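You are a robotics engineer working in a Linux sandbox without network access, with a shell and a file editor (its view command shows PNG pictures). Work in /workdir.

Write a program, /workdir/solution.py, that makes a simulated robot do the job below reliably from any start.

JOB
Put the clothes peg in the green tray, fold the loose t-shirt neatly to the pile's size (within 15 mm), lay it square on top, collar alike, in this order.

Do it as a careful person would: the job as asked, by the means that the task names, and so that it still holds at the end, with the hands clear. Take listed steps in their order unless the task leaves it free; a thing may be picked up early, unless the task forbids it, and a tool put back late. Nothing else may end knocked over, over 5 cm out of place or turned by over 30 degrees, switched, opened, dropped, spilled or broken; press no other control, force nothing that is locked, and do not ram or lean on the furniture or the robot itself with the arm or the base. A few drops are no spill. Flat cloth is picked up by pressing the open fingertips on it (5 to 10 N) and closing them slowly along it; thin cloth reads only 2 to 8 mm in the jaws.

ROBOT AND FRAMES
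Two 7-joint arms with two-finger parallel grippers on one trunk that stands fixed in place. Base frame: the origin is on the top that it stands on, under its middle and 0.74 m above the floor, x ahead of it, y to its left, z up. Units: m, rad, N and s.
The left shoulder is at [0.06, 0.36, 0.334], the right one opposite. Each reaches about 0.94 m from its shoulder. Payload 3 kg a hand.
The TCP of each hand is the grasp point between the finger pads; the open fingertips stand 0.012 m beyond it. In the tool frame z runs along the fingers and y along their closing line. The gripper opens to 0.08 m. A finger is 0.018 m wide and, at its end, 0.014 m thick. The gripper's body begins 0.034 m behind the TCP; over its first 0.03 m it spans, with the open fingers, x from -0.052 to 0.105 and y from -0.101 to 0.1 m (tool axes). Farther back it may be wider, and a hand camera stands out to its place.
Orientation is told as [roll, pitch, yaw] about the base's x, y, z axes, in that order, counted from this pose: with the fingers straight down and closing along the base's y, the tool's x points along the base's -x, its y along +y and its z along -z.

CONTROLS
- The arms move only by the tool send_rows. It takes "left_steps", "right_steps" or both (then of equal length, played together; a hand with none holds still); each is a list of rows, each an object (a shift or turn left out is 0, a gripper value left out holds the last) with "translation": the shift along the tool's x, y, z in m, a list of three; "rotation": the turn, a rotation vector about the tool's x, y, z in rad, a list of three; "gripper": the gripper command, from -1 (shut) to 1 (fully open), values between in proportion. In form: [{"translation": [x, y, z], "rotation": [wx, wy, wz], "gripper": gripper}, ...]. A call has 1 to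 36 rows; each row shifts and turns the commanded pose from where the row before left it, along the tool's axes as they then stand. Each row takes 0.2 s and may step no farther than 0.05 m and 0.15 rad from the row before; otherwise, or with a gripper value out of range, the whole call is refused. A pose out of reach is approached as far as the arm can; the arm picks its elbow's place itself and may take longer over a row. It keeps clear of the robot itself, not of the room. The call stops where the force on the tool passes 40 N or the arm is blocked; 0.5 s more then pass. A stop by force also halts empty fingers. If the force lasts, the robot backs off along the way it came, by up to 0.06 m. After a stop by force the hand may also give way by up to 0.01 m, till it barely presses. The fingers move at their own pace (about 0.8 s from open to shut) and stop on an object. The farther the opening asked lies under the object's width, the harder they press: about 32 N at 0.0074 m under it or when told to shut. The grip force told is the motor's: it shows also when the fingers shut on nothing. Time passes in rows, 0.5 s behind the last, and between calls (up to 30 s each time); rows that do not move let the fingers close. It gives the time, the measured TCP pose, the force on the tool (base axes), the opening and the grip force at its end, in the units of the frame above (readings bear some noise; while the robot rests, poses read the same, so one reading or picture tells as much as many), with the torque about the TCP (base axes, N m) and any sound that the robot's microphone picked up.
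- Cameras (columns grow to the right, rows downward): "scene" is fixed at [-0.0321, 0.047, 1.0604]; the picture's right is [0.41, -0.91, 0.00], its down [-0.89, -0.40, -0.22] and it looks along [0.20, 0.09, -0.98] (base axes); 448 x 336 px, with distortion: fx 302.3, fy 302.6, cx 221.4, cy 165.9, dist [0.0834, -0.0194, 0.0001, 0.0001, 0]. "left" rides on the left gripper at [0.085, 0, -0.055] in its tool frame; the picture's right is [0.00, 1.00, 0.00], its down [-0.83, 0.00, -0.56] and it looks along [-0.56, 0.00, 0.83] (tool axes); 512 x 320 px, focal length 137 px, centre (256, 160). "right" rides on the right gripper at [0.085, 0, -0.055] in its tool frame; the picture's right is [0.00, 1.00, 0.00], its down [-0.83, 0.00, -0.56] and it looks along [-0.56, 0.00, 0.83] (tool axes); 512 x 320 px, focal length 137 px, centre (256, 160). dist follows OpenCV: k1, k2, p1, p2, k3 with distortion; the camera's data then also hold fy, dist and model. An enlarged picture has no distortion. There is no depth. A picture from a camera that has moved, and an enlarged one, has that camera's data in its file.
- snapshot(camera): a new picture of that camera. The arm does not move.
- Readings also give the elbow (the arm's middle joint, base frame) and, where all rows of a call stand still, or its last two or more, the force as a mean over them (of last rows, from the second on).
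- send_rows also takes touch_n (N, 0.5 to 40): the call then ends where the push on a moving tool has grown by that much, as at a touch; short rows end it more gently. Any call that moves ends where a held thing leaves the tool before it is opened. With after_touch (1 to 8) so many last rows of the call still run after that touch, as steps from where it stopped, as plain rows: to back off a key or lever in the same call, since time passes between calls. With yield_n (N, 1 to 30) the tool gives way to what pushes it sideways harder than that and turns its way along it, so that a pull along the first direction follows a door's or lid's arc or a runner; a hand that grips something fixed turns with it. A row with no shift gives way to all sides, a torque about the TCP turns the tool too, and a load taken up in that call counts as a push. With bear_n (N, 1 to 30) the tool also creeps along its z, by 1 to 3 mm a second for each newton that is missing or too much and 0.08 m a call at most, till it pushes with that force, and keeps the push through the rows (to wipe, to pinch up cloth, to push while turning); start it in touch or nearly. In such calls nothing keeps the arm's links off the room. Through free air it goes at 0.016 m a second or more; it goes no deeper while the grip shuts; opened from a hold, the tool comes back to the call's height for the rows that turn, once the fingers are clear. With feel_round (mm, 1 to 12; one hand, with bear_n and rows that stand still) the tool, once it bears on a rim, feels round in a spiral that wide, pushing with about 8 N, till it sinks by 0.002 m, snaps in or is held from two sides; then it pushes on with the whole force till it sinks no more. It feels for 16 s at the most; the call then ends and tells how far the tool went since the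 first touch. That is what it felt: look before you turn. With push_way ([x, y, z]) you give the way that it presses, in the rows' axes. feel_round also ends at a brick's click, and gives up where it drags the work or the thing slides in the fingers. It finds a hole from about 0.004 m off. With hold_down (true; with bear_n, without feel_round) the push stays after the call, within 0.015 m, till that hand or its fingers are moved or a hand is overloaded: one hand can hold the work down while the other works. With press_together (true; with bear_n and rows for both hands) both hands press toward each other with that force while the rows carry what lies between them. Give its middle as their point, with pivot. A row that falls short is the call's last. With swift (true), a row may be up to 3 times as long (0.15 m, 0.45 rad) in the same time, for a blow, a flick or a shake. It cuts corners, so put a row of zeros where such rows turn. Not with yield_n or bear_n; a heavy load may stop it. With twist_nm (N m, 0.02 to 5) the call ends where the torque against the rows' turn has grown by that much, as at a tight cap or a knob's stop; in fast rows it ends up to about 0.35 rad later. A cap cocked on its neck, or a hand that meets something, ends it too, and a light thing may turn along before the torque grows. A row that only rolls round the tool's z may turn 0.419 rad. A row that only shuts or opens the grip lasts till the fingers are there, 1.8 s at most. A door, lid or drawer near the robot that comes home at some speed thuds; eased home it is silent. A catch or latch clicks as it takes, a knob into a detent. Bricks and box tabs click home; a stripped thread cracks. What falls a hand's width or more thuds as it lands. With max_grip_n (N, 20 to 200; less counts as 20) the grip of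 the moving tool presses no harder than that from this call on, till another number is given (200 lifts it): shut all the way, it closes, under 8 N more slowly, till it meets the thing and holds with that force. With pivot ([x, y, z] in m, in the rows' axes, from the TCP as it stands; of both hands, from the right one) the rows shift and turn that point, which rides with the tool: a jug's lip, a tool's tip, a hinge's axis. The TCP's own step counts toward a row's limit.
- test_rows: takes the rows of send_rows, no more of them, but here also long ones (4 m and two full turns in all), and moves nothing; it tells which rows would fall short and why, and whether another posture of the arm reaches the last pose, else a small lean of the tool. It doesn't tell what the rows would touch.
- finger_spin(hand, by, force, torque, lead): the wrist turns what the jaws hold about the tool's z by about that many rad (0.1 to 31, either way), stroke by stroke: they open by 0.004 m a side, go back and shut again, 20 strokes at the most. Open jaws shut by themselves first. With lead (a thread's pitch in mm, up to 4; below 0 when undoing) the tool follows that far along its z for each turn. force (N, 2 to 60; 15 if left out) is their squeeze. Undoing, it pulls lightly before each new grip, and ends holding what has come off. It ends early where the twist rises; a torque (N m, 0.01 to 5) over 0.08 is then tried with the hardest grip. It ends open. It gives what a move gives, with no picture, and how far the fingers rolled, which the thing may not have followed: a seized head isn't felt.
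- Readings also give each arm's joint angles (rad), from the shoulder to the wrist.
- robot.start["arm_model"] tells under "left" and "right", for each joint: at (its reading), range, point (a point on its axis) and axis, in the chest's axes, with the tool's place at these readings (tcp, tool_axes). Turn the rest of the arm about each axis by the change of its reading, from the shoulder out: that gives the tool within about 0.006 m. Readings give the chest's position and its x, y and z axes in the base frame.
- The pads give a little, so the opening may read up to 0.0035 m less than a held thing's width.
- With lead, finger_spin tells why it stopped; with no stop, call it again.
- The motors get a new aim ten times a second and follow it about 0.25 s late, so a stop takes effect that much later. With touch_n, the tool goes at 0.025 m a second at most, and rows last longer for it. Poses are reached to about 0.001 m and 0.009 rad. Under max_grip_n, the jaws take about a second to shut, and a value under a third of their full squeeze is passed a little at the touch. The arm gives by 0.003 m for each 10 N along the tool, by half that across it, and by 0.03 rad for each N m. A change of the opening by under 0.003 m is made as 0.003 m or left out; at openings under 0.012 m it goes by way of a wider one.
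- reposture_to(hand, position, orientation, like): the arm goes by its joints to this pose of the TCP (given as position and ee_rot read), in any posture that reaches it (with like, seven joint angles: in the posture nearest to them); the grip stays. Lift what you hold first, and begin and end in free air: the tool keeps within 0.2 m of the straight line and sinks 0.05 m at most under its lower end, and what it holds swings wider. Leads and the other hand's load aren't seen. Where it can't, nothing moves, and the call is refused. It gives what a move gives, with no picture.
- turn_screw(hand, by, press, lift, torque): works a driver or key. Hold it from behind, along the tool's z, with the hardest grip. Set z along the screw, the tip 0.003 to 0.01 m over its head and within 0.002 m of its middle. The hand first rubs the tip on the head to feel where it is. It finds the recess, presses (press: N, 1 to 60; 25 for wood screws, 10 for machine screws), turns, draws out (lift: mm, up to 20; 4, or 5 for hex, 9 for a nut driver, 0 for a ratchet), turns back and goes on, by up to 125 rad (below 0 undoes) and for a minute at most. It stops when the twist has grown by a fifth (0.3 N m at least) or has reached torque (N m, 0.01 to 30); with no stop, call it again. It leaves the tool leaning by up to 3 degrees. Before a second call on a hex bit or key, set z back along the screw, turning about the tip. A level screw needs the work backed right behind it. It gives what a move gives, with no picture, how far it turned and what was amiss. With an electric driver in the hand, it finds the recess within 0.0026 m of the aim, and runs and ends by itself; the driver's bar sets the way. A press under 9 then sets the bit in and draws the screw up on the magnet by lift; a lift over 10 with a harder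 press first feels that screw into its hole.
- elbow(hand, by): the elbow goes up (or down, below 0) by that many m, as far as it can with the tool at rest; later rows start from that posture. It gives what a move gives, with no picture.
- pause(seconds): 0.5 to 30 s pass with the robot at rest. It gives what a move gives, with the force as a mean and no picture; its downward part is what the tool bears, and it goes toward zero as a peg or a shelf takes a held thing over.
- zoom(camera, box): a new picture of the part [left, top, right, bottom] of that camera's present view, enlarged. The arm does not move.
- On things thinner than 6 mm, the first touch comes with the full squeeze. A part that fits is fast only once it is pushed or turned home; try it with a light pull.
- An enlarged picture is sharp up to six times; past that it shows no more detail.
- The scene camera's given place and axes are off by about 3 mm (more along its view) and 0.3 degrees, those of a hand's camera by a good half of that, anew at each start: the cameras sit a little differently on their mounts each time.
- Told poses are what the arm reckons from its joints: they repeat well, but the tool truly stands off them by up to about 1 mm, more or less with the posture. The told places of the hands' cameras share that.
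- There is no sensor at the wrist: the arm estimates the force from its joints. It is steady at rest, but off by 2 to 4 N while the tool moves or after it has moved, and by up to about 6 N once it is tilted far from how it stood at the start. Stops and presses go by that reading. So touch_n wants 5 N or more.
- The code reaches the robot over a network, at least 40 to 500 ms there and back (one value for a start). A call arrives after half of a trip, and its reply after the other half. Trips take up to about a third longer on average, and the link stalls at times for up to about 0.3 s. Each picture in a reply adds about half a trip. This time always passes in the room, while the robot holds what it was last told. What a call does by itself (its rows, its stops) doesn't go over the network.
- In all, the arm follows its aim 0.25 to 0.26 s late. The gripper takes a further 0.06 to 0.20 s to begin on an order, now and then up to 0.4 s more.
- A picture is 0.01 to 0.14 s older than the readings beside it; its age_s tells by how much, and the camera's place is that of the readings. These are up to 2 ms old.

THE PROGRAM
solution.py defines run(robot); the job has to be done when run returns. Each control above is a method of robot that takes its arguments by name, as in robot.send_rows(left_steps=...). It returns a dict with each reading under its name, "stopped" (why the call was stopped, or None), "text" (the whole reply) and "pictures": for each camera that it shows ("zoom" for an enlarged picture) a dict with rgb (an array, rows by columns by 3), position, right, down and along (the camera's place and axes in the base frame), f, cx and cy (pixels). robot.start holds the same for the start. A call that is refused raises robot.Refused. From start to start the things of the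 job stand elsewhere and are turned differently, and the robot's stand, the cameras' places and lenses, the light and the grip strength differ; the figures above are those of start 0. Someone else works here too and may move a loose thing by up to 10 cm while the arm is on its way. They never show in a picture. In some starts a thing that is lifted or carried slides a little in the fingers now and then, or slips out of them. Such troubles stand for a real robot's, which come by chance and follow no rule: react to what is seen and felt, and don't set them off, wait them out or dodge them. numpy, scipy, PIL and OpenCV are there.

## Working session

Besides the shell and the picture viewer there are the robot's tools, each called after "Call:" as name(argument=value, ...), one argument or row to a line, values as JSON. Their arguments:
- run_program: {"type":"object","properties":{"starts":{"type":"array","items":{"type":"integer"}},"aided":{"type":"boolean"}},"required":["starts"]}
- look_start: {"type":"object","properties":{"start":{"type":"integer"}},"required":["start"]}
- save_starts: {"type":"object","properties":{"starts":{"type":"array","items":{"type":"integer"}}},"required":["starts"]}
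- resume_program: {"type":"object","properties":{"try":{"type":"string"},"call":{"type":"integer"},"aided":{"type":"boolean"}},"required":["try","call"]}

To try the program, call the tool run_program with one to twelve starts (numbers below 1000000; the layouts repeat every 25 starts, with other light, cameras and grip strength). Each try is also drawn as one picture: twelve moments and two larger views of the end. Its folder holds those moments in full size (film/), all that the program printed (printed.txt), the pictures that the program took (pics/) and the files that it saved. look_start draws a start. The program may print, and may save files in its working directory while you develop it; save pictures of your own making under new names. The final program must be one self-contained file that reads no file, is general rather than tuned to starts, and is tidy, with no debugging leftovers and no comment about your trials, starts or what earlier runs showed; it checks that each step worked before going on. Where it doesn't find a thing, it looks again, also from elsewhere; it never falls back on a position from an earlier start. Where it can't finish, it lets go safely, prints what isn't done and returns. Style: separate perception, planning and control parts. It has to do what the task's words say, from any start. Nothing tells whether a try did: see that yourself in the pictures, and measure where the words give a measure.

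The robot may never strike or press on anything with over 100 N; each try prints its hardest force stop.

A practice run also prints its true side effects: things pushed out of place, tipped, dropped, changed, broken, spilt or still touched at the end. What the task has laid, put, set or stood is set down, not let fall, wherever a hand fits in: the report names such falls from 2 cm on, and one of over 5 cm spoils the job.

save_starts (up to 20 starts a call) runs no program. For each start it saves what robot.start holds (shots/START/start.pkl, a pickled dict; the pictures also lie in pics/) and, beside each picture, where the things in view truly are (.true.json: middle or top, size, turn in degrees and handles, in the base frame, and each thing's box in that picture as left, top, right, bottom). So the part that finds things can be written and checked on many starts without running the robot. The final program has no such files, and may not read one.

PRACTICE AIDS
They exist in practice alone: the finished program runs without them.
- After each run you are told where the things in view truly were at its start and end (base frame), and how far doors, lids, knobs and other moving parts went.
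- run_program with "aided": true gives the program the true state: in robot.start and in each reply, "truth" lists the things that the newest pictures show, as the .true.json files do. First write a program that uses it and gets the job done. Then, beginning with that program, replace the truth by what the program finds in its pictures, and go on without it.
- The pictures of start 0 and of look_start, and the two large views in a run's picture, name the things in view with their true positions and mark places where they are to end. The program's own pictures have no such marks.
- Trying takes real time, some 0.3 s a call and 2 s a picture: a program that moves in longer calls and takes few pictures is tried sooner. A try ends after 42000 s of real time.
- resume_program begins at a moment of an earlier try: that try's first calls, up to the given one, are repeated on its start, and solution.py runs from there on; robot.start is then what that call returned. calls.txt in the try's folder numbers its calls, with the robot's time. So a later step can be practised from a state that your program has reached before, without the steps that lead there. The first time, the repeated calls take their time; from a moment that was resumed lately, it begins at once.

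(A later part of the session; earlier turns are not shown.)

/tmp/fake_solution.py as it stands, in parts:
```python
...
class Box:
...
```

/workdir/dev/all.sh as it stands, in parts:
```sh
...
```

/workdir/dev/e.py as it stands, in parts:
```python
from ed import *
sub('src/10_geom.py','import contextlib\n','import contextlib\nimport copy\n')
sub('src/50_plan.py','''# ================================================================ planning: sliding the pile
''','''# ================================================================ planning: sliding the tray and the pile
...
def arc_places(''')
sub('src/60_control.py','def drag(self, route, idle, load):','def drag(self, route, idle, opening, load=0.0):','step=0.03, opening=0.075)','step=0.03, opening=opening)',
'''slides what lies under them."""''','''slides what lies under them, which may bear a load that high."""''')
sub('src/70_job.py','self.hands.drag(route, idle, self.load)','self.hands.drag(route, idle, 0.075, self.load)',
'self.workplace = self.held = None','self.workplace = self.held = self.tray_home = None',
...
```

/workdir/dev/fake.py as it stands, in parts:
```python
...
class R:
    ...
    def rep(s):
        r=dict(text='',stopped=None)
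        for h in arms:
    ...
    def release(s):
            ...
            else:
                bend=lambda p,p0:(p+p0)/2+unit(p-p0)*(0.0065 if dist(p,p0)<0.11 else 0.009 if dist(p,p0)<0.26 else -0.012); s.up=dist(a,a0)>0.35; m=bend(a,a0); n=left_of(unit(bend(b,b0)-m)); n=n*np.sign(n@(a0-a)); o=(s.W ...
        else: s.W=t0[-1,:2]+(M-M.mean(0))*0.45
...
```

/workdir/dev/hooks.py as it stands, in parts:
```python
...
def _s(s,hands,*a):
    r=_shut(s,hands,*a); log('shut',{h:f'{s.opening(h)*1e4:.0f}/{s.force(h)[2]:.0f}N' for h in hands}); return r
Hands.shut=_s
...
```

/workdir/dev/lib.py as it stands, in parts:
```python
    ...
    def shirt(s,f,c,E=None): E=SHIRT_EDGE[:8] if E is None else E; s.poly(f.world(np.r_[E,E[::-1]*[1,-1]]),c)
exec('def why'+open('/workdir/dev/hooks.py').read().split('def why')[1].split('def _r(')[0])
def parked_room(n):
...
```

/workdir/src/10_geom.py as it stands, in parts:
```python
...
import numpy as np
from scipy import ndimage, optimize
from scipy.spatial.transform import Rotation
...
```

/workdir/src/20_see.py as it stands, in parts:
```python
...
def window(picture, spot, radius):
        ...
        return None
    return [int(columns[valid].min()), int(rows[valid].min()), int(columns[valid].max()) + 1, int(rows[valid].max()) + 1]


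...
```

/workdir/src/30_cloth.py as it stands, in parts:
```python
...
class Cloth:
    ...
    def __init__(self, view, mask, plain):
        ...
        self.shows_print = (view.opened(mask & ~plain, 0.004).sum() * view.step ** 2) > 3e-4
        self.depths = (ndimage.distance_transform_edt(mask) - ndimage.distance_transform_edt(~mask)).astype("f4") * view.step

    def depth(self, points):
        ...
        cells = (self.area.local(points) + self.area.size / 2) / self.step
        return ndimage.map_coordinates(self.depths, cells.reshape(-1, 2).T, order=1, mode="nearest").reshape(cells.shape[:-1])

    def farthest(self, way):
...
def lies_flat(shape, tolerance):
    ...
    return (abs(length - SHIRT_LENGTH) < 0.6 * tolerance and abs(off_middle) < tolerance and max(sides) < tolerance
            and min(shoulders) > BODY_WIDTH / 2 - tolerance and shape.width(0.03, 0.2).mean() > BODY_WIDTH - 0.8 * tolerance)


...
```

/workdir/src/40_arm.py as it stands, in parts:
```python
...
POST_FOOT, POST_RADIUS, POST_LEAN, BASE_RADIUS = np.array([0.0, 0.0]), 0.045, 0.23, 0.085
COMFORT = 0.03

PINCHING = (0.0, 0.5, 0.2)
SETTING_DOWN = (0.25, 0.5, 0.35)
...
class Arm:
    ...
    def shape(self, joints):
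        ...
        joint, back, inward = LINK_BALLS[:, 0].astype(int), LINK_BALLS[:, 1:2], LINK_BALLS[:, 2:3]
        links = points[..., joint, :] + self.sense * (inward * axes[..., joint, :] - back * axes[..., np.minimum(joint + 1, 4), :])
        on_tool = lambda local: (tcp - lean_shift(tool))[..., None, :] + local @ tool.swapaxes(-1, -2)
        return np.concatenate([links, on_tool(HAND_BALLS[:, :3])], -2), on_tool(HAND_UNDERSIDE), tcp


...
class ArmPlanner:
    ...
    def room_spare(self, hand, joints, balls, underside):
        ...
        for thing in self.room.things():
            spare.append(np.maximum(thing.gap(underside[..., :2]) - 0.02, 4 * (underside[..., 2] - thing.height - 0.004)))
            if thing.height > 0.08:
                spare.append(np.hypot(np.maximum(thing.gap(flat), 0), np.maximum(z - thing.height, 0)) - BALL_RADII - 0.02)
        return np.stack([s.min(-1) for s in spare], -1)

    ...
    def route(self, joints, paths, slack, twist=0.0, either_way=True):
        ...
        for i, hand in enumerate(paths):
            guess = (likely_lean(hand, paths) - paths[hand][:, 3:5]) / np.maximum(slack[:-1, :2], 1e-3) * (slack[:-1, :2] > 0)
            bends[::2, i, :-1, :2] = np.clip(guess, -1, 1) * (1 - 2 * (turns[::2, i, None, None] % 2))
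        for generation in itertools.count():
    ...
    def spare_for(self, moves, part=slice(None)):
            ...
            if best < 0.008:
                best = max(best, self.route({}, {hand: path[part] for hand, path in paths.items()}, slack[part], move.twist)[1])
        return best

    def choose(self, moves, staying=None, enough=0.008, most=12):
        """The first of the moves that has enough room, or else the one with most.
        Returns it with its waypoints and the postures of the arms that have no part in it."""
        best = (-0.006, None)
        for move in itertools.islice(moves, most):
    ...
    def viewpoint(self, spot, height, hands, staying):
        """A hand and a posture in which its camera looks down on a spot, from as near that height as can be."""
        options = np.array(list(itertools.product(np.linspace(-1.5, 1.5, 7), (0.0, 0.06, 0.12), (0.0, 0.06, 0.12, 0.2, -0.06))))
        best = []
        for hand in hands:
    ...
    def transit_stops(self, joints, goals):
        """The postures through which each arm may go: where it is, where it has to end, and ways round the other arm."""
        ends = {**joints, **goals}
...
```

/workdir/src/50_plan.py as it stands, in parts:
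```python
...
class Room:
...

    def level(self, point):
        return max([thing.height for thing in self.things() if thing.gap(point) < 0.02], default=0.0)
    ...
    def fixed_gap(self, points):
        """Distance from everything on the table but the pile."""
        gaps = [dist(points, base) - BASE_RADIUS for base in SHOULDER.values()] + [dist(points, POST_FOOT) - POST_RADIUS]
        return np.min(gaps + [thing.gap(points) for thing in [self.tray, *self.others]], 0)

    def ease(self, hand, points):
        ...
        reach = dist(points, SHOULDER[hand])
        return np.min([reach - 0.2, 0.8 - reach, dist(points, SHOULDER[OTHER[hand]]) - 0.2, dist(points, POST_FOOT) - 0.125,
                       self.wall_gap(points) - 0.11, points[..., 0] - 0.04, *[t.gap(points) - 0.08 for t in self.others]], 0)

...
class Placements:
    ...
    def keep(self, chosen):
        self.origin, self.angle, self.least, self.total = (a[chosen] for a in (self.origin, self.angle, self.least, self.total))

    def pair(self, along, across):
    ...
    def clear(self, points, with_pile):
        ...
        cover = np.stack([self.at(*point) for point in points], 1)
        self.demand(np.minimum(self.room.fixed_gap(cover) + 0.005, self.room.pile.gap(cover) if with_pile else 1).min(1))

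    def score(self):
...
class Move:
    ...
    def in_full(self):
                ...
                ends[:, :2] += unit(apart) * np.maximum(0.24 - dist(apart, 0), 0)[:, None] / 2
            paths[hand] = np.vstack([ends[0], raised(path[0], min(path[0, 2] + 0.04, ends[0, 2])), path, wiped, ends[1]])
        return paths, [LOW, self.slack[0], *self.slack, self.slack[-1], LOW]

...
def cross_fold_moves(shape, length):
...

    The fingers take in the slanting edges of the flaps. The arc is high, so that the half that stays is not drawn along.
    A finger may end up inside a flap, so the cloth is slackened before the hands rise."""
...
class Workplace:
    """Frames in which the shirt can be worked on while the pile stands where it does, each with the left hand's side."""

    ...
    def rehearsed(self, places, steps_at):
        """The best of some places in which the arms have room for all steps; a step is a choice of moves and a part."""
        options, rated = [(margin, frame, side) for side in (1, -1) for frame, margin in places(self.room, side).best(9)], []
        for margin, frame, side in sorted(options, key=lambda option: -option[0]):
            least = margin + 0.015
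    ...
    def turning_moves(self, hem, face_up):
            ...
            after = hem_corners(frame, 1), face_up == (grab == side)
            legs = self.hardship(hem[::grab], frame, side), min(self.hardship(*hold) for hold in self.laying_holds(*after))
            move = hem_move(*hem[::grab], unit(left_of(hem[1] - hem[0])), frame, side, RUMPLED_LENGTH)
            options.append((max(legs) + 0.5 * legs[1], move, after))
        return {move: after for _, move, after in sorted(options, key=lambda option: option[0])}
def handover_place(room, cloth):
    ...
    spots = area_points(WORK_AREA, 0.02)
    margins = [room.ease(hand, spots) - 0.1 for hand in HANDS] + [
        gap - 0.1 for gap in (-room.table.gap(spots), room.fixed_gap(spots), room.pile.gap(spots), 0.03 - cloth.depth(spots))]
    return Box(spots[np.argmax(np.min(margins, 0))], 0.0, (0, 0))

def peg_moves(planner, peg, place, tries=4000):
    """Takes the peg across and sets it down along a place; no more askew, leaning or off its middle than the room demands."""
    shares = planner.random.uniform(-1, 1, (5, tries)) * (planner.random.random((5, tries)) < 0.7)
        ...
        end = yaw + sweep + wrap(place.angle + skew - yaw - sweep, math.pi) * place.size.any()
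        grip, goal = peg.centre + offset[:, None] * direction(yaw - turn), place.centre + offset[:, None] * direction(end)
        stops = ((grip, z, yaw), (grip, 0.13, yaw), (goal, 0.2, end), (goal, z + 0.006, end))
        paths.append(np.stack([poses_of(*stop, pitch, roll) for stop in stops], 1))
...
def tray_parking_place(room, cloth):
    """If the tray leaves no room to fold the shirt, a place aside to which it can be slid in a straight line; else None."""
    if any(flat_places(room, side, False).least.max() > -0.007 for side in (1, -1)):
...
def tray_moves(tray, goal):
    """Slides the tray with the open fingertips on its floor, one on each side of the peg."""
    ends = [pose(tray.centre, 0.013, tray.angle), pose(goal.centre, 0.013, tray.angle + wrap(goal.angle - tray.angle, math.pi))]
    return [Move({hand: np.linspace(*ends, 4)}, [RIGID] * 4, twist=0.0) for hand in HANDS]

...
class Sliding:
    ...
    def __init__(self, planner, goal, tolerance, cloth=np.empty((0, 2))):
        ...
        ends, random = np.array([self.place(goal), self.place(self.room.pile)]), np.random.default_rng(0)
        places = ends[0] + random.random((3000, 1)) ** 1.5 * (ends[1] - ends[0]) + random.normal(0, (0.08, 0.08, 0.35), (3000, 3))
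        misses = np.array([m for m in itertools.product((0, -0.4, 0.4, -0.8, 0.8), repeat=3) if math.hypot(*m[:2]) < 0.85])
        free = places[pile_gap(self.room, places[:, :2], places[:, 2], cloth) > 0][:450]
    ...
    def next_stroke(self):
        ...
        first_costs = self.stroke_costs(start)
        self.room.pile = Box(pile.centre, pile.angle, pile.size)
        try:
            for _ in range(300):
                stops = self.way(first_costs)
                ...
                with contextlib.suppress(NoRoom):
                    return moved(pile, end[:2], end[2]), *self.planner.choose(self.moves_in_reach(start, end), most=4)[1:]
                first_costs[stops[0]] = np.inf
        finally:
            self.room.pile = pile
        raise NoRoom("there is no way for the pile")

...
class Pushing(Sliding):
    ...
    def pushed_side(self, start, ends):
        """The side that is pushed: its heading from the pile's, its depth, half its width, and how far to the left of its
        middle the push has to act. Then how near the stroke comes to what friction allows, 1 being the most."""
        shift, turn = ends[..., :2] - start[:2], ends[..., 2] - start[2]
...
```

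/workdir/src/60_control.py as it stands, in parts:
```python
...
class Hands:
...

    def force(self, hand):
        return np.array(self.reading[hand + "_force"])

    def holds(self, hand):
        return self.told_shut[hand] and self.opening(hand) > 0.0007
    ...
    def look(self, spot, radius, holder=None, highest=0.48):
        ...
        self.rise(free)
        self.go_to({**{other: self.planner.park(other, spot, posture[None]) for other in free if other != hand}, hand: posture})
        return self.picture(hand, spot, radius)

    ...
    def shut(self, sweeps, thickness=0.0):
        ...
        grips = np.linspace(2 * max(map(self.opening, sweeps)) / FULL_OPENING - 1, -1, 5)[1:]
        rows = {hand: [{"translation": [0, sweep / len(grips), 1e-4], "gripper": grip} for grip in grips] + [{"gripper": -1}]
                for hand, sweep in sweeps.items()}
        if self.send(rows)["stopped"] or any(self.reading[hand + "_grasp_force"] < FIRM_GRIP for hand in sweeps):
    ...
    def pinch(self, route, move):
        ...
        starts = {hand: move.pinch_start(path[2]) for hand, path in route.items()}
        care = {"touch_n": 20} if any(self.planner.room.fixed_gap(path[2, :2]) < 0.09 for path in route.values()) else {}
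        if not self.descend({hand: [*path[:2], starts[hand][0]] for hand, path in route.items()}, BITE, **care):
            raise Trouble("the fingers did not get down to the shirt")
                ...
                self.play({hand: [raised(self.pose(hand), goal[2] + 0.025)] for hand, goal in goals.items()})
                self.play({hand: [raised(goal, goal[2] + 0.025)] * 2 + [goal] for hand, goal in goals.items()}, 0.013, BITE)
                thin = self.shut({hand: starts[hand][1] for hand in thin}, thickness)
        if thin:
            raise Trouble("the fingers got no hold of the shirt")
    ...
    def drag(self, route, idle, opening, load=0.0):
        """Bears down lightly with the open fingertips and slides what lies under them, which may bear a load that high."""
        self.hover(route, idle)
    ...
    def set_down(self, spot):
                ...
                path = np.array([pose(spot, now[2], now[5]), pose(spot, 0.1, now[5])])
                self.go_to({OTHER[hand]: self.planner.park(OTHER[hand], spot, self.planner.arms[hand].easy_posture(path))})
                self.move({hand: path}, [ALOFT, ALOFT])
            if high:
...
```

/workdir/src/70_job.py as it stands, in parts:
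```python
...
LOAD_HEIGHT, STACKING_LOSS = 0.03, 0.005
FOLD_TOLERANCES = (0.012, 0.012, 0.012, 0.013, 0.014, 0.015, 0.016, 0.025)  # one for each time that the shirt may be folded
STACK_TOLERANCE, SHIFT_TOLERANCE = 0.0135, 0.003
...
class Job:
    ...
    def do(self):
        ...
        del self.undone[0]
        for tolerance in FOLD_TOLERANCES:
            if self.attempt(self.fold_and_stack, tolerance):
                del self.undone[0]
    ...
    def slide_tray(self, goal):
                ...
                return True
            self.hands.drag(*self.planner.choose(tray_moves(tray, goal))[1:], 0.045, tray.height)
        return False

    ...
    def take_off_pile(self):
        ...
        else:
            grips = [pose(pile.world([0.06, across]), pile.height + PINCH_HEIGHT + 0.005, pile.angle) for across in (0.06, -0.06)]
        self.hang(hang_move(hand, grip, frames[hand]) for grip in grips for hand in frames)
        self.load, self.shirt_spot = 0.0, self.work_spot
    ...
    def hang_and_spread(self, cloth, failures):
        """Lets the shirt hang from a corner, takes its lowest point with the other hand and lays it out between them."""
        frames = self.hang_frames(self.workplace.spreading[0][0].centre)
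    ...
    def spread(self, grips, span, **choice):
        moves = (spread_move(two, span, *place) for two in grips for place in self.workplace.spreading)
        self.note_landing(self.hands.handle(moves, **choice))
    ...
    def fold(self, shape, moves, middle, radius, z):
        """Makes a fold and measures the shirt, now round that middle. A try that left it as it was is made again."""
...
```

```bash
cd /workdir/dev; cat > e1.py <<'E'
from ed import *
sub('src/10_geom.py','from scipy import ndimage, optimize','from scipy import ndimage')
sub('src/20_see.py','''    return [int(columns[valid].min()), int(rows[valid].min()), int(columns[valid].max()) + 1, int(rows[valid].max()) + 1]
''','''    columns, rows = columns[valid], rows[valid]
    return [int(columns.min()), int(rows.min()), int(columns.max()) + 1, int(rows.max()) + 1]
''')
sub('src/30_cloth.py',
'''        self.depths = (ndimage.distance_transform_edt(mask) - ndimage.distance_transform_edt(~mask)).astype("f4") * view.step
''','''        inside, outside = ndimage.distance_transform_edt(mask), ndimage.distance_transform_edt(~mask)
        self.depths = (inside - outside).astype("f4") * view.step
''',
'''        return ndimage.map_coordinates(self.depths, cells.reshape(-1, 2).T, order=1, mode="nearest").reshape(cells.shape[:-1])
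''','''        depths = ndimage.map_coordinates(self.depths, cells.reshape(-1, 2).T, order=1, mode="nearest")
        return depths.reshape(cells.shape[:-1])
''',
'''tolerance and shape.width(0.03, 0.2).mean() >''','''tolerance
            and shape.width(0.03, 0.2).mean() >''')
sub('src/40_arm.py',
'''        links = points[..., joint, :] + self.sense * (inward * axes[..., joint, :] - back * axes[..., np.minimum(joint + 1, 4), :])
''','''        lengthwise = axes[..., np.minimum(joint + 1, 4), :]
        links = points[..., joint, :] + self.sense * (inward * axes[..., joint, :] - back * lengthwise)
''',
'''            spare.append(np.maximum(thing.gap(underside[..., :2]) - 0.02, 4 * (underside[..., 2] - thing.height - 0.004)))
''','''            beside, above = thing.gap(underside[..., :2]), underside[..., 2] - thing.height
            spare.append(np.maximum(beside - 0.02, 4 * (above - 0.004)))
''',
'''                spare.append(np.hypot(np.maximum(thing.gap(flat), 0), np.maximum(z - thing.height, 0)) - BALL_RADII - 0.02)
''','''                spare.append(np.hypot(*np.maximum([thing.gap(flat), z - thing.height], 0)) - BALL_RADII - 0.02)
''',
'''            guess = (likely_lean(hand, paths) - paths[hand][:, 3:5]) / np.maximum(slack[:-1, :2], 1e-3) * (slack[:-1, :2] > 0)
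''','''            wanted = likely_lean(hand, paths) - paths[hand][:, 3:5]
            guess = wanted / np.maximum(slack[:-1, :2], 1e-3) * (slack[:-1, :2] > 0)
''',
'''                best = max(best, self.route({}, {hand: path[part] for hand, path in paths.items()}, slack[part], move.twist)[1])
''','''                paths = {hand: path[part] for hand, path in paths.items()}
                best = max(best, self.route({}, paths, slack[part], move.twist)[1])
''',
'''        options = np.array(list(itertools.product(np.linspace(-1.5, 1.5, 7), (0.0, 0.06, 0.12), (0.0, 0.06, 0.12, 0.2, -0.06))))
''','''        turns, lowerings, setbacks = np.linspace(-1.5, 1.5, 7), (0.0, 0.06, 0.12), (0.0, 0.06, 0.12, 0.2, -0.06)
        options = np.array(list(itertools.product(turns, lowerings, setbacks)))
''',
'''The postures through which each arm may go: where it is, where it has to end, and ways round the other arm.''','''The postures through which each arm may go: where it is, where it has to end, and ways round the other.''')
sub('src/50_plan.py',
'''        gaps = [dist(points, base) - BASE_RADIUS for base in SHOULDER.values()] + [dist(points, POST_FOOT) - POST_RADIUS]
''','''        gaps = [dist(points, base) - BASE_RADIUS for base in SHOULDER.values()]
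        gaps.append(dist(points, POST_FOOT) - POST_RADIUS)
''',
'''- 0.2, dist(points, POST_FOOT) - 0.125,
                       self.wall_gap(points) - 0.11, points[..., 0] - 0.04, *[t.gap(points) - 0.08 for t in self.others]], 0)''','''- 0.2,
                       dist(points, POST_FOOT) - 0.125, self.wall_gap(points) - 0.11, points[..., 0] - 0.04,
                       *[thing.gap(points) - 0.08 for thing in self.others]], 0)''',
'''        self.origin, self.angle, self.least, self.total = (a[chosen] for a in (self.origin, self.angle, self.least, self.total))
''','''        self.origin, self.angle = self.origin[chosen], self.angle[chosen]
        self.least, self.total = self.least[chosen], self.total[chosen]
''',
'''The arc is high, so that the half that stays is not drawn along.''','''The arc is high, so as not to draw the other half along.''',
'''Frames in which the shirt can be worked on while the pile stands where it does, each with the left hand's side.''','''Frames in which the shirt can be worked on with the pile where it is, each with the left hand's side.''',
'''        options, rated = [(margin, frame, side) for side in (1, -1) for frame, margin in places(self.room, side).best(9)], []
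''','''        options = [(margin, frame, side) for side in (1, -1) for frame, margin in places(self.room, side).best(9)]
        rated = []
''',
'''            legs = self.hardship(hem[::grab], frame, side), min(self.hardship(*hold) for hold in self.laying_holds(*after))
''','''            onward = min(self.hardship(*hold) for hold in self.laying_holds(*after))
''','''max(legs) + 0.5 * legs[1], move''','''max(self.hardship(hem[::grab], frame, side), onward) + 0.5 * onward, move''',
'''    margins = [room.ease(hand, spots) - 0.1 for hand in HANDS] + [
        gap - 0.1 for gap in (-room.table.gap(spots), room.fixed_gap(spots), room.pile.gap(spots), 0.03 - cloth.depth(spots))]
''','''    margins = [-room.table.gap(spots), room.fixed_gap(spots), room.pile.gap(spots), 0.03 - cloth.depth(spots),
               *[room.ease(hand, spots) for hand in HANDS]]
''',
'''Takes the peg across and sets it down along a place; no more askew, leaning or off its middle than the room demands.''','''Takes the peg across and sets it down along a place, as square and upright as the room allows.''',
'''        grip, goal = peg.centre + offset[:, None] * direction(yaw - turn), place.centre + offset[:, None] * direction(end)
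''','''        grip = peg.centre + offset[:, None] * direction(yaw - turn)
        goal = place.centre + offset[:, None] * direction(end)
''',
'''a place aside to which it can be slid in a straight line; else None.''','''a place aside to which it can be slid straight; else None.''',
'''    ends = [pose(tray.centre, 0.013, tray.angle), pose(goal.centre, 0.013, tray.angle + wrap(goal.angle - tray.angle, math.pi))]
''','''    turn = wrap(goal.angle - tray.angle, math.pi)
    ends = [pose(tray.centre, 0.013, tray.angle), pose(goal.centre, 0.013, tray.angle + turn)]
''',
'''(ends[1] - ends[0]) + random.normal(0, (0.08, 0.08, 0.35), (3000, 3))''','''(ends[1] - ends[0])
        places += random.normal(0, (0.08, 0.08, 0.35), (3000, 3))''',
'''                    return moved(pile, end[:2], end[2]), *self.planner.choose(self.moves_in_reach(start, end), most=4)[1:]
''','''                    _, route, idle = self.planner.choose(self.moves_in_reach(start, end), most=4)
                    return moved(pile, end[:2], end[2]), route, idle
''',
'''and how far to the left of its
        middle the push has to act. Then how near the stroke comes to what friction allows, 1 being the most.''','''and how far to the left
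        of its middle the push has to act. Then how near the stroke comes to what friction allows, 1 being the most.''',
'''        self.demand(np.minimum(self.room.fixed_gap(cover) + 0.005, self.room.pile.gap(cover) if with_pile else 1).min(1))
''','''        from_pile = self.room.pile.gap(cover) if with_pile else 1
        self.demand(np.minimum(self.room.fixed_gap(cover) + 0.005, from_pile).min(1))
''',
'''            paths[hand] = np.vstack([ends[0], raised(path[0], min(path[0, 2] + 0.04, ends[0, 2])), path, wiped, ends[1]])
''','''            approach = raised(path[0], min(path[0, 2] + 0.04, ends[0, 2]))
            paths[hand] = np.vstack([ends[0], approach, path, wiped, ends[1]])
''')
sub('src/60_control.py',
'''    def force(self, hand):
        return np.array(self.reading[hand + "_force"])

''','',
'''        self.go_to({**{other: self.planner.park(other, spot, posture[None]) for other in free if other != hand}, hand: posture})
''','''        idle = {other: self.planner.park(other, spot, posture[None]) for other in free if other != hand}
        self.go_to({**idle, hand: posture})
''',
''' for grip in grips] + [{"gripper": -1}]
                for hand''',''' for grip in grips]
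                + [{"gripper": -1}] for hand''',
'''        care = {"touch_n": 20} if any(self.planner.room.fixed_gap(path[2, :2]) < 0.09 for path in route.values()) else {}
''','''        near_things = any(self.planner.room.fixed_gap(path[2, :2]) < 0.09 for path in route.values())
        care = {"touch_n": 20} if near_things else {}
''',
'''                self.play({hand: [raised(goal, goal[2] + 0.025)] * 2 + [goal] for hand, goal in goals.items()}, 0.013, BITE)
''','''                self.play({hand: [raised(goal, goal[2] + 0.025)] * 2 + [goal] for hand, goal in goals.items()},
                          step=0.013, opening=BITE)
''',
'''Bears down lightly with the open fingertips and slides what lies under them, which may bear a load that high.''','''Bears down lightly with the open fingertips and slides what lies under them, with a load that high on it.''',
'''                self.go_to({OTHER[hand]: self.planner.park(OTHER[hand], spot, self.planner.arms[hand].easy_posture(path))})
''','''                busy = self.planner.arms[hand].easy_posture(path)
                self.go_to({OTHER[hand]: self.planner.park(OTHER[hand], spot, busy)})
''')
sub('dev/hooks.py','{s.force(h)[2]:.0f}','{s.reading[h+"_force"][2]:.0f}')
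sub('src/70_job.py',
'''  # one for each time that the shirt may be folded''','''  # one for each go at folding''',
'''            grips = [pose(pile.world([0.06, across]), pile.height + PINCH_HEIGHT + 0.005, pile.angle) for across in (0.06, -0.06)]
''','''            z = pile.height + PINCH_HEIGHT + 0.005
            grips = [pose(pile.world([0.06, across]), z, pile.angle) for across in (0.06, -0.06)]
''',
'''takes its lowest point with the other hand and lays it out between them.''','''takes its lowest point with the other hand and lays it out.''')
E
python e1.py; cat > wrap.py <<'E'
import ast,glob
for f in sorted(glob.glob('/workdir/src/[1-7]0_*.py')):
    s=open(f).read(); out=[]
    for l in s.split('\n'):
        if len(l)>120:
            st=[]; c=[]
            for i,ch in enumerate(l):
                if ch in '([{': st.append(i+1)
                elif ch in ')]}': st and st.pop()
                elif ch==' ' and st and i<=120 and st[-1]+len(l)-i-1<=120:
                    if l[i:i+5]==' for ': c.append((len(st)-1.5,-i,st[-1]))
                    elif l[i-1]==',' and len(l)-i>8: c.append((len(st),-i,st[-1]))
            if c:
                _,i,ind=min(c); l=l[:-i]+'\n'+' '*ind+l[1-i:]
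            print(l)
        out.append(l)
    t='\n'.join(out); assert ast.dump(ast.parse(t))==ast.dump(ast.parse(s)); open(f,'w').write(t)
E
python wrap.py
```

```text
        return [Corner(self.outline[i], direction(heading(after[i]) + angles[i] / 2), angles[i])
                for i in np.flatnonzero(sharpest)]
    a, b = (min((corner.point for corner in cloth.corners(2.7)), key=functools.partial(dist, point))
            for point in points)
    return [max(cloth.corners(2.7), key=lambda corner: shape.frame.local(corner.point) @ [0.45, side])
            for side in (1, -1)]
    return min(corners, key=lambda corner: corner.angle * 0.02 + corner.point @ drawn,
               default=Corner(tip, drawn, math.pi))
        paths = np.array([[start, first,
                           pose(start[:2] + shift, height, start[5] + turn, lean * start[4], lean * start[3])]
SPREAD_EDGE = np.array([(-0.01, 0.16), (0.08, 0.16), (0.16, 0.17), (0.25, 0.21), (0.33, 0.24), (0.36, 0.15),
                        (0.38, 0.05)])
        places.demand(np.max([np.minimum(places.pair(grip, s * 0.07), places.pair(goal, s * 0.07))
                              for s in (1, -1)], 0))
        moves += fold_moves(arcs, -0.03 * direction(shape.frame.angle),
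                            retreat=((0.4, 0.004), (0.53, 0.04), (0.67, 0.07)))
        misses = np.array([m for m in itertools.product((0, -0.4, 0.4, -0.8, 0.8),
                                                        repeat=3) if math.hypot(*m[:2]) < 0.85])
        pairs = sorted(itertools.permutations(corners),
                       key=lambda two: -self.room.pair_ease(two[0].point, two[1].point))
```

```bash
cd /workdir/dev; cat > e1.py <<'E'
from ed import *
sub('src/50_plan.py','''        misses = np.array([m for m in itertools.product((0, -0.4, 0.4, -0.8, 0.8),
                                                        repeat=3) if math.hypot(*m[:2]) < 0.85])''','''        misses = np.array([miss for miss in itertools.product((0, -0.4, 0.4, -0.8, 0.8), repeat=3)
                           if math.hypot(*miss[:2]) < 0.85])''')
sub('src/70_job.py','for two in grips for place in self.workplace.spreading)','for two in 2 * grips for place in self.workplace.spreading)')
E
python e1.py; pkill xargs; pkill -f fake.py; sleep 1; L="18 19 20 21 23 24" T=280 timeout 570 sh all.sh | grep -v '^$'
```

```text
19 calls 258 cpu 218 pile off 0.015 3 tray 0.041 shirt [0.002 0.   ] [0.236 0.177] peg True 
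18 calls 290 cpu 231 pile off 0.015 1 tray 0.070 shirt [0.001 0.001] [0.236 0.178] peg True 
CRASH 21 calls 167 cpu 55 pile off 0.000 0 tray 0.116 shirt [0.192 0.658] [0.19  0.246] peg True 
20 calls 254 cpu 81 pile off 0.007 9 tray -0.006 shirt [0.001 0.001] [0.236 0.177] peg True 
CRASH 24 calls 56 cpu 10 pile off 0.000 0 tray 0.067 shirt [0.125 0.306] [0.19  0.201] peg True 
CRASH 23 calls 172 cpu 228 pile off 0.000 0 tray 0.054 shirt [0.347 0.418] [0.215 0.26 ] peg True 
```

```bash
for n in 21 23 24; do tail -n 9 /tmp/fake/999_start$n/log.txt | cut -c1-170; done
```

```text
During handling of the above exception, another exception occurred:

Traceback (most recent call last):
  File "<string>", line 2425, in run
  File "<string>", line 2429, in experiment
  File "<string>", line 1910, in do
  File "<string>", line 1920, in attempt
KeyError: 'time_s'

During handling of the above exception, another exception occurred:

Traceback (most recent call last):
  File "<string>", line 2425, in run
  File "<string>", line 2429, in experiment
  File "<string>", line 1910, in do
  File "<string>", line 1920, in attempt
KeyError: 'time_s'

  File "<string>", line 2429, in experiment
  File "<string>", line 1910, in do
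  File "<string>", line 1918, in attempt
  File "<string>", line 2364, in g
  File "<string>", line 2275, in fold_and_stack
  File "<string>", line 2114, in make_room
  File "<string>", line 1920, in attempt
KeyError: 'time_s'
```

```bash
cd /workdir/dev; cat ../runs/067_start4*/calllog.txt | grep '^#' | grep 't=None' | awk '{print $2}' | sort | uniq -c; for n in 21 23 24; do grep -B3 -m1 '\] !' /tmp/fake/999_start$n/log.txt | cut -c1-200; done; sed -i "s/r=dict(text='',stopped=None)/r=dict(text='',stopped=None,time_s=0)/" fake.py; grep -B6 -m1 "choose FAILED" /tmp/fake/999_start24/calllog.txt | cut -c1-160
```

```text
    546 snapshot
    474 zoom
[167 1m] cloth Cloth([0.302 0.058],area 0.039,print True,whole True) hem None
[167 1m] shape Shape(Box([0.258 0.121],-54,[0. 0.])) neck [190  -1] ends [-38 -37 -36 -42 -33] [190 191 191 191 191] edges [86 84 84 85 84 85 84 83 83] [-88 -87 -86 -87 -86 -85 -85 -85 -84]
[167 1m] < package_fault 0.012
[167 1m] ! fold_and_stack the t-shirt was not folded across neatly
[172 4m] cloth Cloth([0.277 0.116],area 0.039,print True,whole True) hem None
[172 4m] shape Shape(Box([0.237 0.184],-59,[0. 0.])) neck [192  -1] ends [-32 -34 -31 -39 -29] [193 192 190 192 192] edges [85 85 85 85 85 85 83 83 84] [-87 -86 -85 -86 -85 -85 -85 -85 -85]
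[172 4m] < package_fault 0.014
[172 4m] ! fold_and_stack the t-shirt was not folded across neatly
#54 reposture_to right cpu 0.0 real 0.0s t=None
    right p=[ 0.459 -0.23   0.348] rot=[0.    0.25  0.314] F=[0, 0, 0] w=0.027999999999999997 g=0 J=[ 0.314 -0.246  0.     2.26   0.     1.379  0.   ]
#55 snapshot right cpu 0.0 real 0.0s t=None
#56 zoom right cpu 0.0 real 0.0s t=None
    route choose l.reach@5/7:-0.472 l.rim@3/7:-0.036
    route choose r.rim@3/7:-0.036
[56 0m] choose FAILED [-0.472, -0.036]
```

```bash
cd /workdir/dev; cat > e1.py <<'E'
from ed import *
sub('src/50_plan.py','''    def level(self, point):''','''    @contextlib.contextmanager
    def without(self, name):
        """For the time being, the pile or the tray is no obstacle to the hands."""
        thing = getattr(self, name)
        setattr(self, name, Box(thing.centre, thing.angle, thing.size, -1.0))
        try:
            yield
        finally:
            setattr(self, name, thing)

    def level(self, point):''',
'''        self.room.pile = Box(pile.centre, pile.angle, pile.size)
        try:
''','''        with self.room.without("pile"):
''',
'''        finally:
            self.room.pile = pile
''','')
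sub('src/70_job.py','''            self.hands.drag(*self.planner.choose(tray_moves(tray, goal))[1:], 0.045, tray.height)
''','''            with self.room.without("tray"):
                _, route, idle = self.planner.choose(tray_moves(tray, goal))
            self.hands.drag(route, idle, 0.045, tray.height)
''')
E
python e1.py; L="24 21 23 4" T=285 timeout 575 sh all.sh | grep -v '^$'; grep -c bear /tmp/fake/999_start24/calllog.txt; grep "choose\|END\|\] !" /tmp/fake/999_start24/log.txt | sed -n '1,4p;$p' | cut -c1-150;  tail -n 4 /tmp/fake/999_start24/log.txt | cut -c1-150
```

```text
Setback after 0 s: there is no room for the arms to make a move. Setback after 0 s: the t-shirt was not folded across neatly. Setback after 0 s: the t-shirt did not hang from the hand. Setback after 0 s: the t-shirt was not folded
0
[28 0m] choose [0.031] 1 {'right': ([0.204, 0.083], [0.418, -0.244])}
[56 0m] choose [-0.472, 0.012] 2 {'right': ([0.418, -0.244], [0.632, -0.507])}
[64 0m] choose [0.01] 1 {'right': ([0.269, -0.424], [0.43, -0.584])}
[76 1m] choose [0.019] 1 {'left': ([0.059, -0.109], [0.18, 0.017])}
[219 5m] choose [-0.011, 0.027] 2 {'left': ([0.45, 0.062], [0.467, -0.001]), 'right': ([0.377, -0.138], [0.61, -0.393])}
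[223 5m] shut {'right': '60/0N'}
[229 5m] < hang_and_spread hung
[235 5m] cloth Cloth([ 0.403 -0.241],area 0.118,print False,whole True) hem None
[235 5m] > spread_by  (Corner([ 0.602 -0.425],1.6),Corner([ 0.171 -0.224],1.8))
```

```bash
cd /workdir/dev; sed -i 's/(0.0065 if dist(p,p0)<0.11 else 0.009 if/(0.004 if dist(p,p0)<0.11 else 0.006 if/' fake.py; L="24 21" T=500 timeout 575 sh all.sh | grep -v '^$'; tail -n 4 /tmp/fake/999_start24/log.txt | cut -c1-150; cd ..; cat src/[1-7]0_*.py > solution.py; awk 'length>120' solution.py | wc -l; wc -l solution.py; rm -rf old/src_068; cp -r src old/src_068
```

```text
21 calls 264 cpu 75 pile off 0.014 -6 tray 0.014 shirt [0.001 0.   ] [0.237 0.179] peg True 
[341 8m] > set_down  [0.303 0.083]
[346 8m] cloth Cloth([ 0.355 -0.017],area 0.056,print False,whole False) hem None
[349 8m] cloth Cloth([ 0.345 -0.064],area 0.073,print False,whole False) hem None
[352 8m] cloth Cloth([ 0.345 -0.065],area 0.074,print False,whole True) hem None
0
2322 solution.py
```

```bash
grep "\] !\|_fault\|\] > [hsl]\|FAILED\|flat?" /tmp/fake/999_start24/log.txt | grep -v set_down | cut -c1-110 | sed 's/^\[[0-9]* [0-9]*m\] //; s/Cloth(.*//; s/(Corner.*//; s/(\[.*//' | tr '\n' ';'; echo; grep -B9 "choose FAILED" /tmp/fake/999_start24/calllog.txt | grep "route choose" | sed 's/    route choose//' | head -24 | tr '\n' ';'; grep -A3 "> drag_pile\|parking_place" /tmp/fake/999_start24/log.txt | cut -c1-120 | head -8; grep -h "rehearsed\|parking" /workdir/runs/067_start424/log.txt | cut -c1-160
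```

```text
> hang_and_spread  ;> spread_by  ;> lay_by_hem  ;flat? True Shape(Box;< strip_fault 0.007;choose FAILED [-0.02, -0.016, -0.011, -0.019, -0.008, -0.019, -0.01, -0.024];choose FAILED [-0.024, -0.022, -0.026, -0.021, -0.022, -0.038, -0.007, -0.017];choose FAILED [-0.016, -0.017, -0.012, -0.02, -0.012, -0.02, -0.01, -0.029];! fold_and_stack a fold could not be made;> hang_and_spread  ;> spread_by  ;> lay_by_hem  ;choose FAILED [-0.08, -0.026];> lay_by_hem  ;flat? True Shape(Box;< strip_fault 0.007;choose FAILED [-0.027, -0.032, -0.021, -0.029, -0.012, -0.026, -0.025, -0.022];choose FAILED [-0.009, -0.025, -0.016, -0.032, -0.009, -0.026, -0.021, -0.026];
 r.wall@7/8:-0.020 l.wall@7/8:-0.010; arms@2/8:-0.016 l.wall@7/8:-0.013; r.wall@7/8:-0.011 l.wall@7/8:-0.004; l.wall@7/8:-0.019 arms@2/8:-0.009; r.wall@7/8:-0.008 l.wall@7/8:0.000; l.wall@7/8:-0.019 r.wall@7/8:-0.015; r.wall@7/8:-0.010 l.wall@7/8:-0.005; r.wall@7/8:-0.024 arms@2/8:-0.017; l.wall@7/8:-0.024 r.wall@7/8:-0.008; r.wall@7/8:-0.022 l.wall@7/8:-0.021; r.wall@7/8:-0.026 l.wall@7/8:-0.011; r.wall@7/8:-0.021 arms@7/8:-0.018; l.wall@7/8:-0.022 arms@7/8:-0.014; l.wall@7/8:-0.038 r.wall@7/8:-0.004; r.wall@7/8:-0.007 l.wall@8/8:-0.002; arms@2/8:-0.017 l.wall@7/8:-0.017; r.wall@7/8:-0.016 l.wall@7/8:-0.000; l.wall@7/8:-0.017 r.wall@7/8:-0.017; r.wall@7/8:-0.012 l.wall@7/8:0.001; l.wall@7/8:-0.020 arms@6/8:-0.019; r.wall@7/8:-0.012 l.wall@7/8:-0.005; r.wall@7/8:-0.020 l.wall@7/8:-0.020; r.wall@7/8:-0.010 l.wall@7/8:-0.002; r.wall@7/8:-0.029 l.wall@7/8:-0.024;[64 0m] < parking_place Box([ 0.425 -0.579],43,[0.231 0.192])
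[64 0m] > drag_pile  Box([ 0.425 -0.579],43,[0.231 0.192]) 
[64 0m] choose [0.01] 1 {'right': ([0.269, -0.424], [0.43, -0.584])}
[64 0m] way 1 0.3s ['right'] [[425, -579, 43]]
[72 0m] < see_pile Box([ 0.419 -0.574],43,[0.232 0.191])
--
[208 4m] < parking_place Box([ 0.419 -0.574],43,[0.231 0.192])
[208 4m] > drag_pile  Box([ 0.419 -0.574],43,[0.231 0.192]) 
[61 2m] < parking_place Box([ 0.282 -0.441],43,[0.224 0.186])
[64 3m] < rehearsed ((Box([0.14 0.  ],340,[0. 0.]),1))
[181 44m] < rehearsed ((Box([0.453 0.15 ],230,[0. 0.]),-1),(Box([0.44 0.15],240,[0. 0.]),-1))
[181 44m] < rehearsed ((Box([ 0.32 -0.04],110,[0. 0.]),-1),(Box([0.26 0.14],270,[0. 0.]),1),(Box([ 0.26 -0.18],70,[0. 0.]),-1))
[298 69m] < parking_place Box([ 0.282 -0.441],43,[0.224 0.186])
[301 70m] < rehearsed ((Box([0.14 0.  ],340,[0. 0.]),1),(Box([0.16 0.06],330,[0. 0.]),1))
[452 123m] < rehearsed ((Box([0.44 0.15],240,[0. 0.]),1),(Box([0.428 0.163],245,[0. 0.]),1))
[452 124m] < rehearsed ((Box([0.32 0.08],260,[0. 0.]),-1),(Box([0.3  0.12],260,[0. 0.]),-1))
```

```bash
cd /workdir/dev; grep "rehearsed\|shape Shape" /tmp/fake/999_start24/log.txt | cut -c1-200; export OMP_NUM_THREADS=1; cat > t1.py <<'E'
from lib import *
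L=[l for l in pickle.load(open('/tmp/fake/999_start24/looks.pkl','rb')) if l['stage']=='fold'][0]; room=room_of(L); print(vars(room.table),vars(true_room(24).table))
P=ArmPlanner(load_arms(24),room); M=Map(room,'24',400); M.poly(room.pile.corners(),(0,0,255))
opts=sorted([(m,f,s) for s in (1,-1) for f,m in flat_places(room,s).best(9)],key=lambda o:-o[0])
for i,(m,frame,side) in enumerate(opts[:7]):
    flat,strip=ideal_shape(frame),ideal_shape(frame,0.09); package=Shape(strip.outline,frame.world([0.19,0]),frame.angle+math.pi)
    steps=[(cross_fold_moves(strip,0.233)[2:],slice(None)),([hem_move(*hem_corners(frame,side),direction(frame.angle),frame,side)],slice(-6,None)),(stack_moves(package,stacking_place(package,room.pile)),slice(None)),*[(side_fold_moves(room,flat,sg,(sg*.09,)*2),slice(None)) for sg in (1,-1)]]
    print('%.3f'%m,frame.centre,round(math.degrees(frame.angle)),side,np.array([P.spare_for(*s) for s in steps]),flush=True)
    if i<3: M.shirt(frame,[(255,0,0),(0,160,0),(255,0,255)][i])
cv2.imwrite('/tmp/t.png',M.im)
E
timeout 570 python t1.py
```

```text
[76 1m] < rehearsed ((Box([ 0.2  -0.32],20,[0. 0.]),1),(Box([0.14 0.  ],340,[0. 0.]),1))
[119 3m] < rehearsed ((Box([0.378 0.138],260,[0. 0.]),1),(Box([0.403 0.1  ],260,[0. 0.]),1),(Box([0.465 0.113],230,[0. 0.]),-1))
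[155 4m] shape Shape(Box([0.471 0.117],229,[0. 0.])) neck [427   2] ends [-2 -1 -3 -3 -6] [423 427 420 427 422] edges [89 90 90 93 95 94 96 99 99] [-159 -159 -159 -159 -159 -203 -227 -221 -149]
[170 4m] shape Shape(Box([0.471 0.117],229,[0. 0.])) neck [426  -1] ends [ 0  0  1 -1 -5] [420 424 418 426 420] edges [87 89 90 91 94 93 95 97 97] [-83 -83 -83 -83 -83 -83 -83 -83 -84]
[211 5m] < rehearsed ((Box([ 0.52 -0.12],200,[0. 0.]),-1),(Box([0.38 0.08],250,[0. 0.]),-1))
[257 7m] < rehearsed ((Box([0.378 0.138],260,[0. 0.]),1))
[257 8m] < rehearsed ((Box([0.32 0.08],260,[0. 0.]),-1),(Box([ 0.28 -0.16],70,[0. 0.]),1))
[315 8m] shape Shape(Box([0.38  0.147],260,[0. 0.])) neck [432   1] ends [ 0 -1 -1 -1 -1] [427 432 424 429 427] edges [86 88 90 91 91 94 97 97 97] [-158 -158 -158 -158 -158 -201 -224 -222 -146]
[330 8m] shape Shape(Box([0.38  0.147],260,[0. 0.])) neck [428   4] ends [1 1 1 1 1] [422 429 423 428 426] edges [85 86 90 90 90 92 95 95 96] [-85 -84 -84 -84 -84 -85 -85 -85 -84]
{'centre': array([ 0.217, -0.074]), 'angle': -0.7853981633974483, 'size': array([1.45 , 0.755]), 'height': 0.0} {'centre': array([ 0.222, -0.069]), 'angle': -0.7853981633974483, 'size': array([1.45, 0.77]), 'height': 0.0}
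-0.004 [0.44  0.088] 255 1 [ 0.003 -0.012 -0.014  0.01   0.011]
-0.004 [0.44  0.088] 255 -1 [ 0.006 -0.012 -0.014  0.012  0.011]
-0.007 [0.428 0.075] 260 1 [ 0.011 -0.014 -0.017  0.015  0.001]
-0.007 [0.428 0.075] 260 -1 [ 0.002 -0.014 -0.018  0.011  0.008]
-0.010 [0.228 0.175] 290 1 [ 0.     0.021  0.006  0.001 -0.007]
-0.010 [0.228 0.175] 290 -1 [-0.005  0.003  0.01   0.001 -0.008]
-0.013 [0.415 0.125] 255 1 [-0.007  0.011 -0.007  0.02   0.015]
```

View /tmp/t.png

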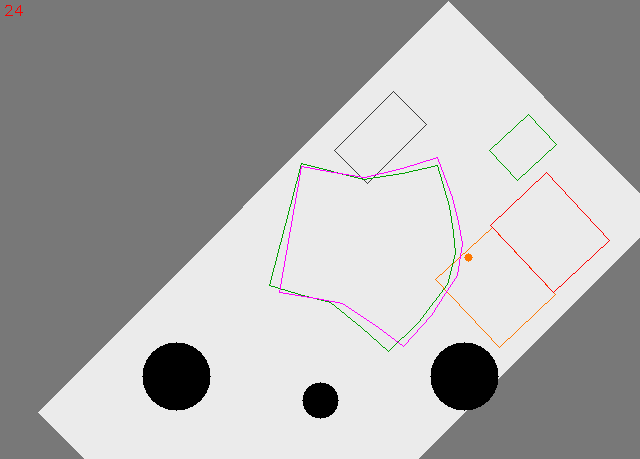

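```bash
cd /workdir/dev; cat > e1.py <<'E'
from ed import *
sub('src/40_arm.py','enough=0.008, most=12):','enough=0.008, most=12, least=LEAST_SPARES[0]):','best = (-0.006, None)','best = (least, None)',
'COMFORT = 0.03\n','COMFORT = 0.03\nLEAST_SPARES = (-0.006, -0.009, -0.012)  # how far one try after another may eat into the safety margins\n')
sub('src/70_job.py','''        for _ in range(3):
            done = self.attempt(self.hands.handle, 2 * moves)
''','''        for least in LEAST_SPARES:
            done = self.attempt(self.hands.handle, 2 * moves, least=least)
''','''        for inset in (0.016, 0.024, 0.02):
            hold = self.attempt(self.hands.take, 3 * stack_moves(package, self.room.pile, inset), enough=0.005)
''','''        for inset, least in zip((0.016, 0.024, 0.02), LEAST_SPARES):
            moves = stack_moves(package, self.room.pile, inset)
            hold = self.attempt(self.hands.take, 3 * moves, enough=0.005, least=least)
''')
E
python e1.py; L="4 5" T=400 timeout 500 sh all.sh | grep -v '^$'; cd ..; cat src/[1-7]0_*.py > solution.py; awk 'length>120' solution.py | wc -l; rm -rf old/src_068; cp -r src old/src_068; pgrep -fa fake.py; python -c "import solution"; grep -n "open(\|pickle\|/workdir" solution.py
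```

```text
5 calls 274 cpu 57 pile off 0.018 0 tray 0.093 shirt [ 0.001 -0.001] [0.237 0.18 ] peg True 
Setback after 0 s: there is no room for the arms to make a move. 4 calls 282 cpu 69 pile off 0.007 7 tray 0.011 shirt [ 0.001 -0.002] [0.236 0.18 ] peg True 
0
```

```bash
cd /workdir; ls runs | tail -3; cat src/[1-7]0_*.py | cmp - solution.py && echo same; pgrep -fa "fake.py|solution" | head -3
```

```text
067_start421
067_start422
067_start424
same
```

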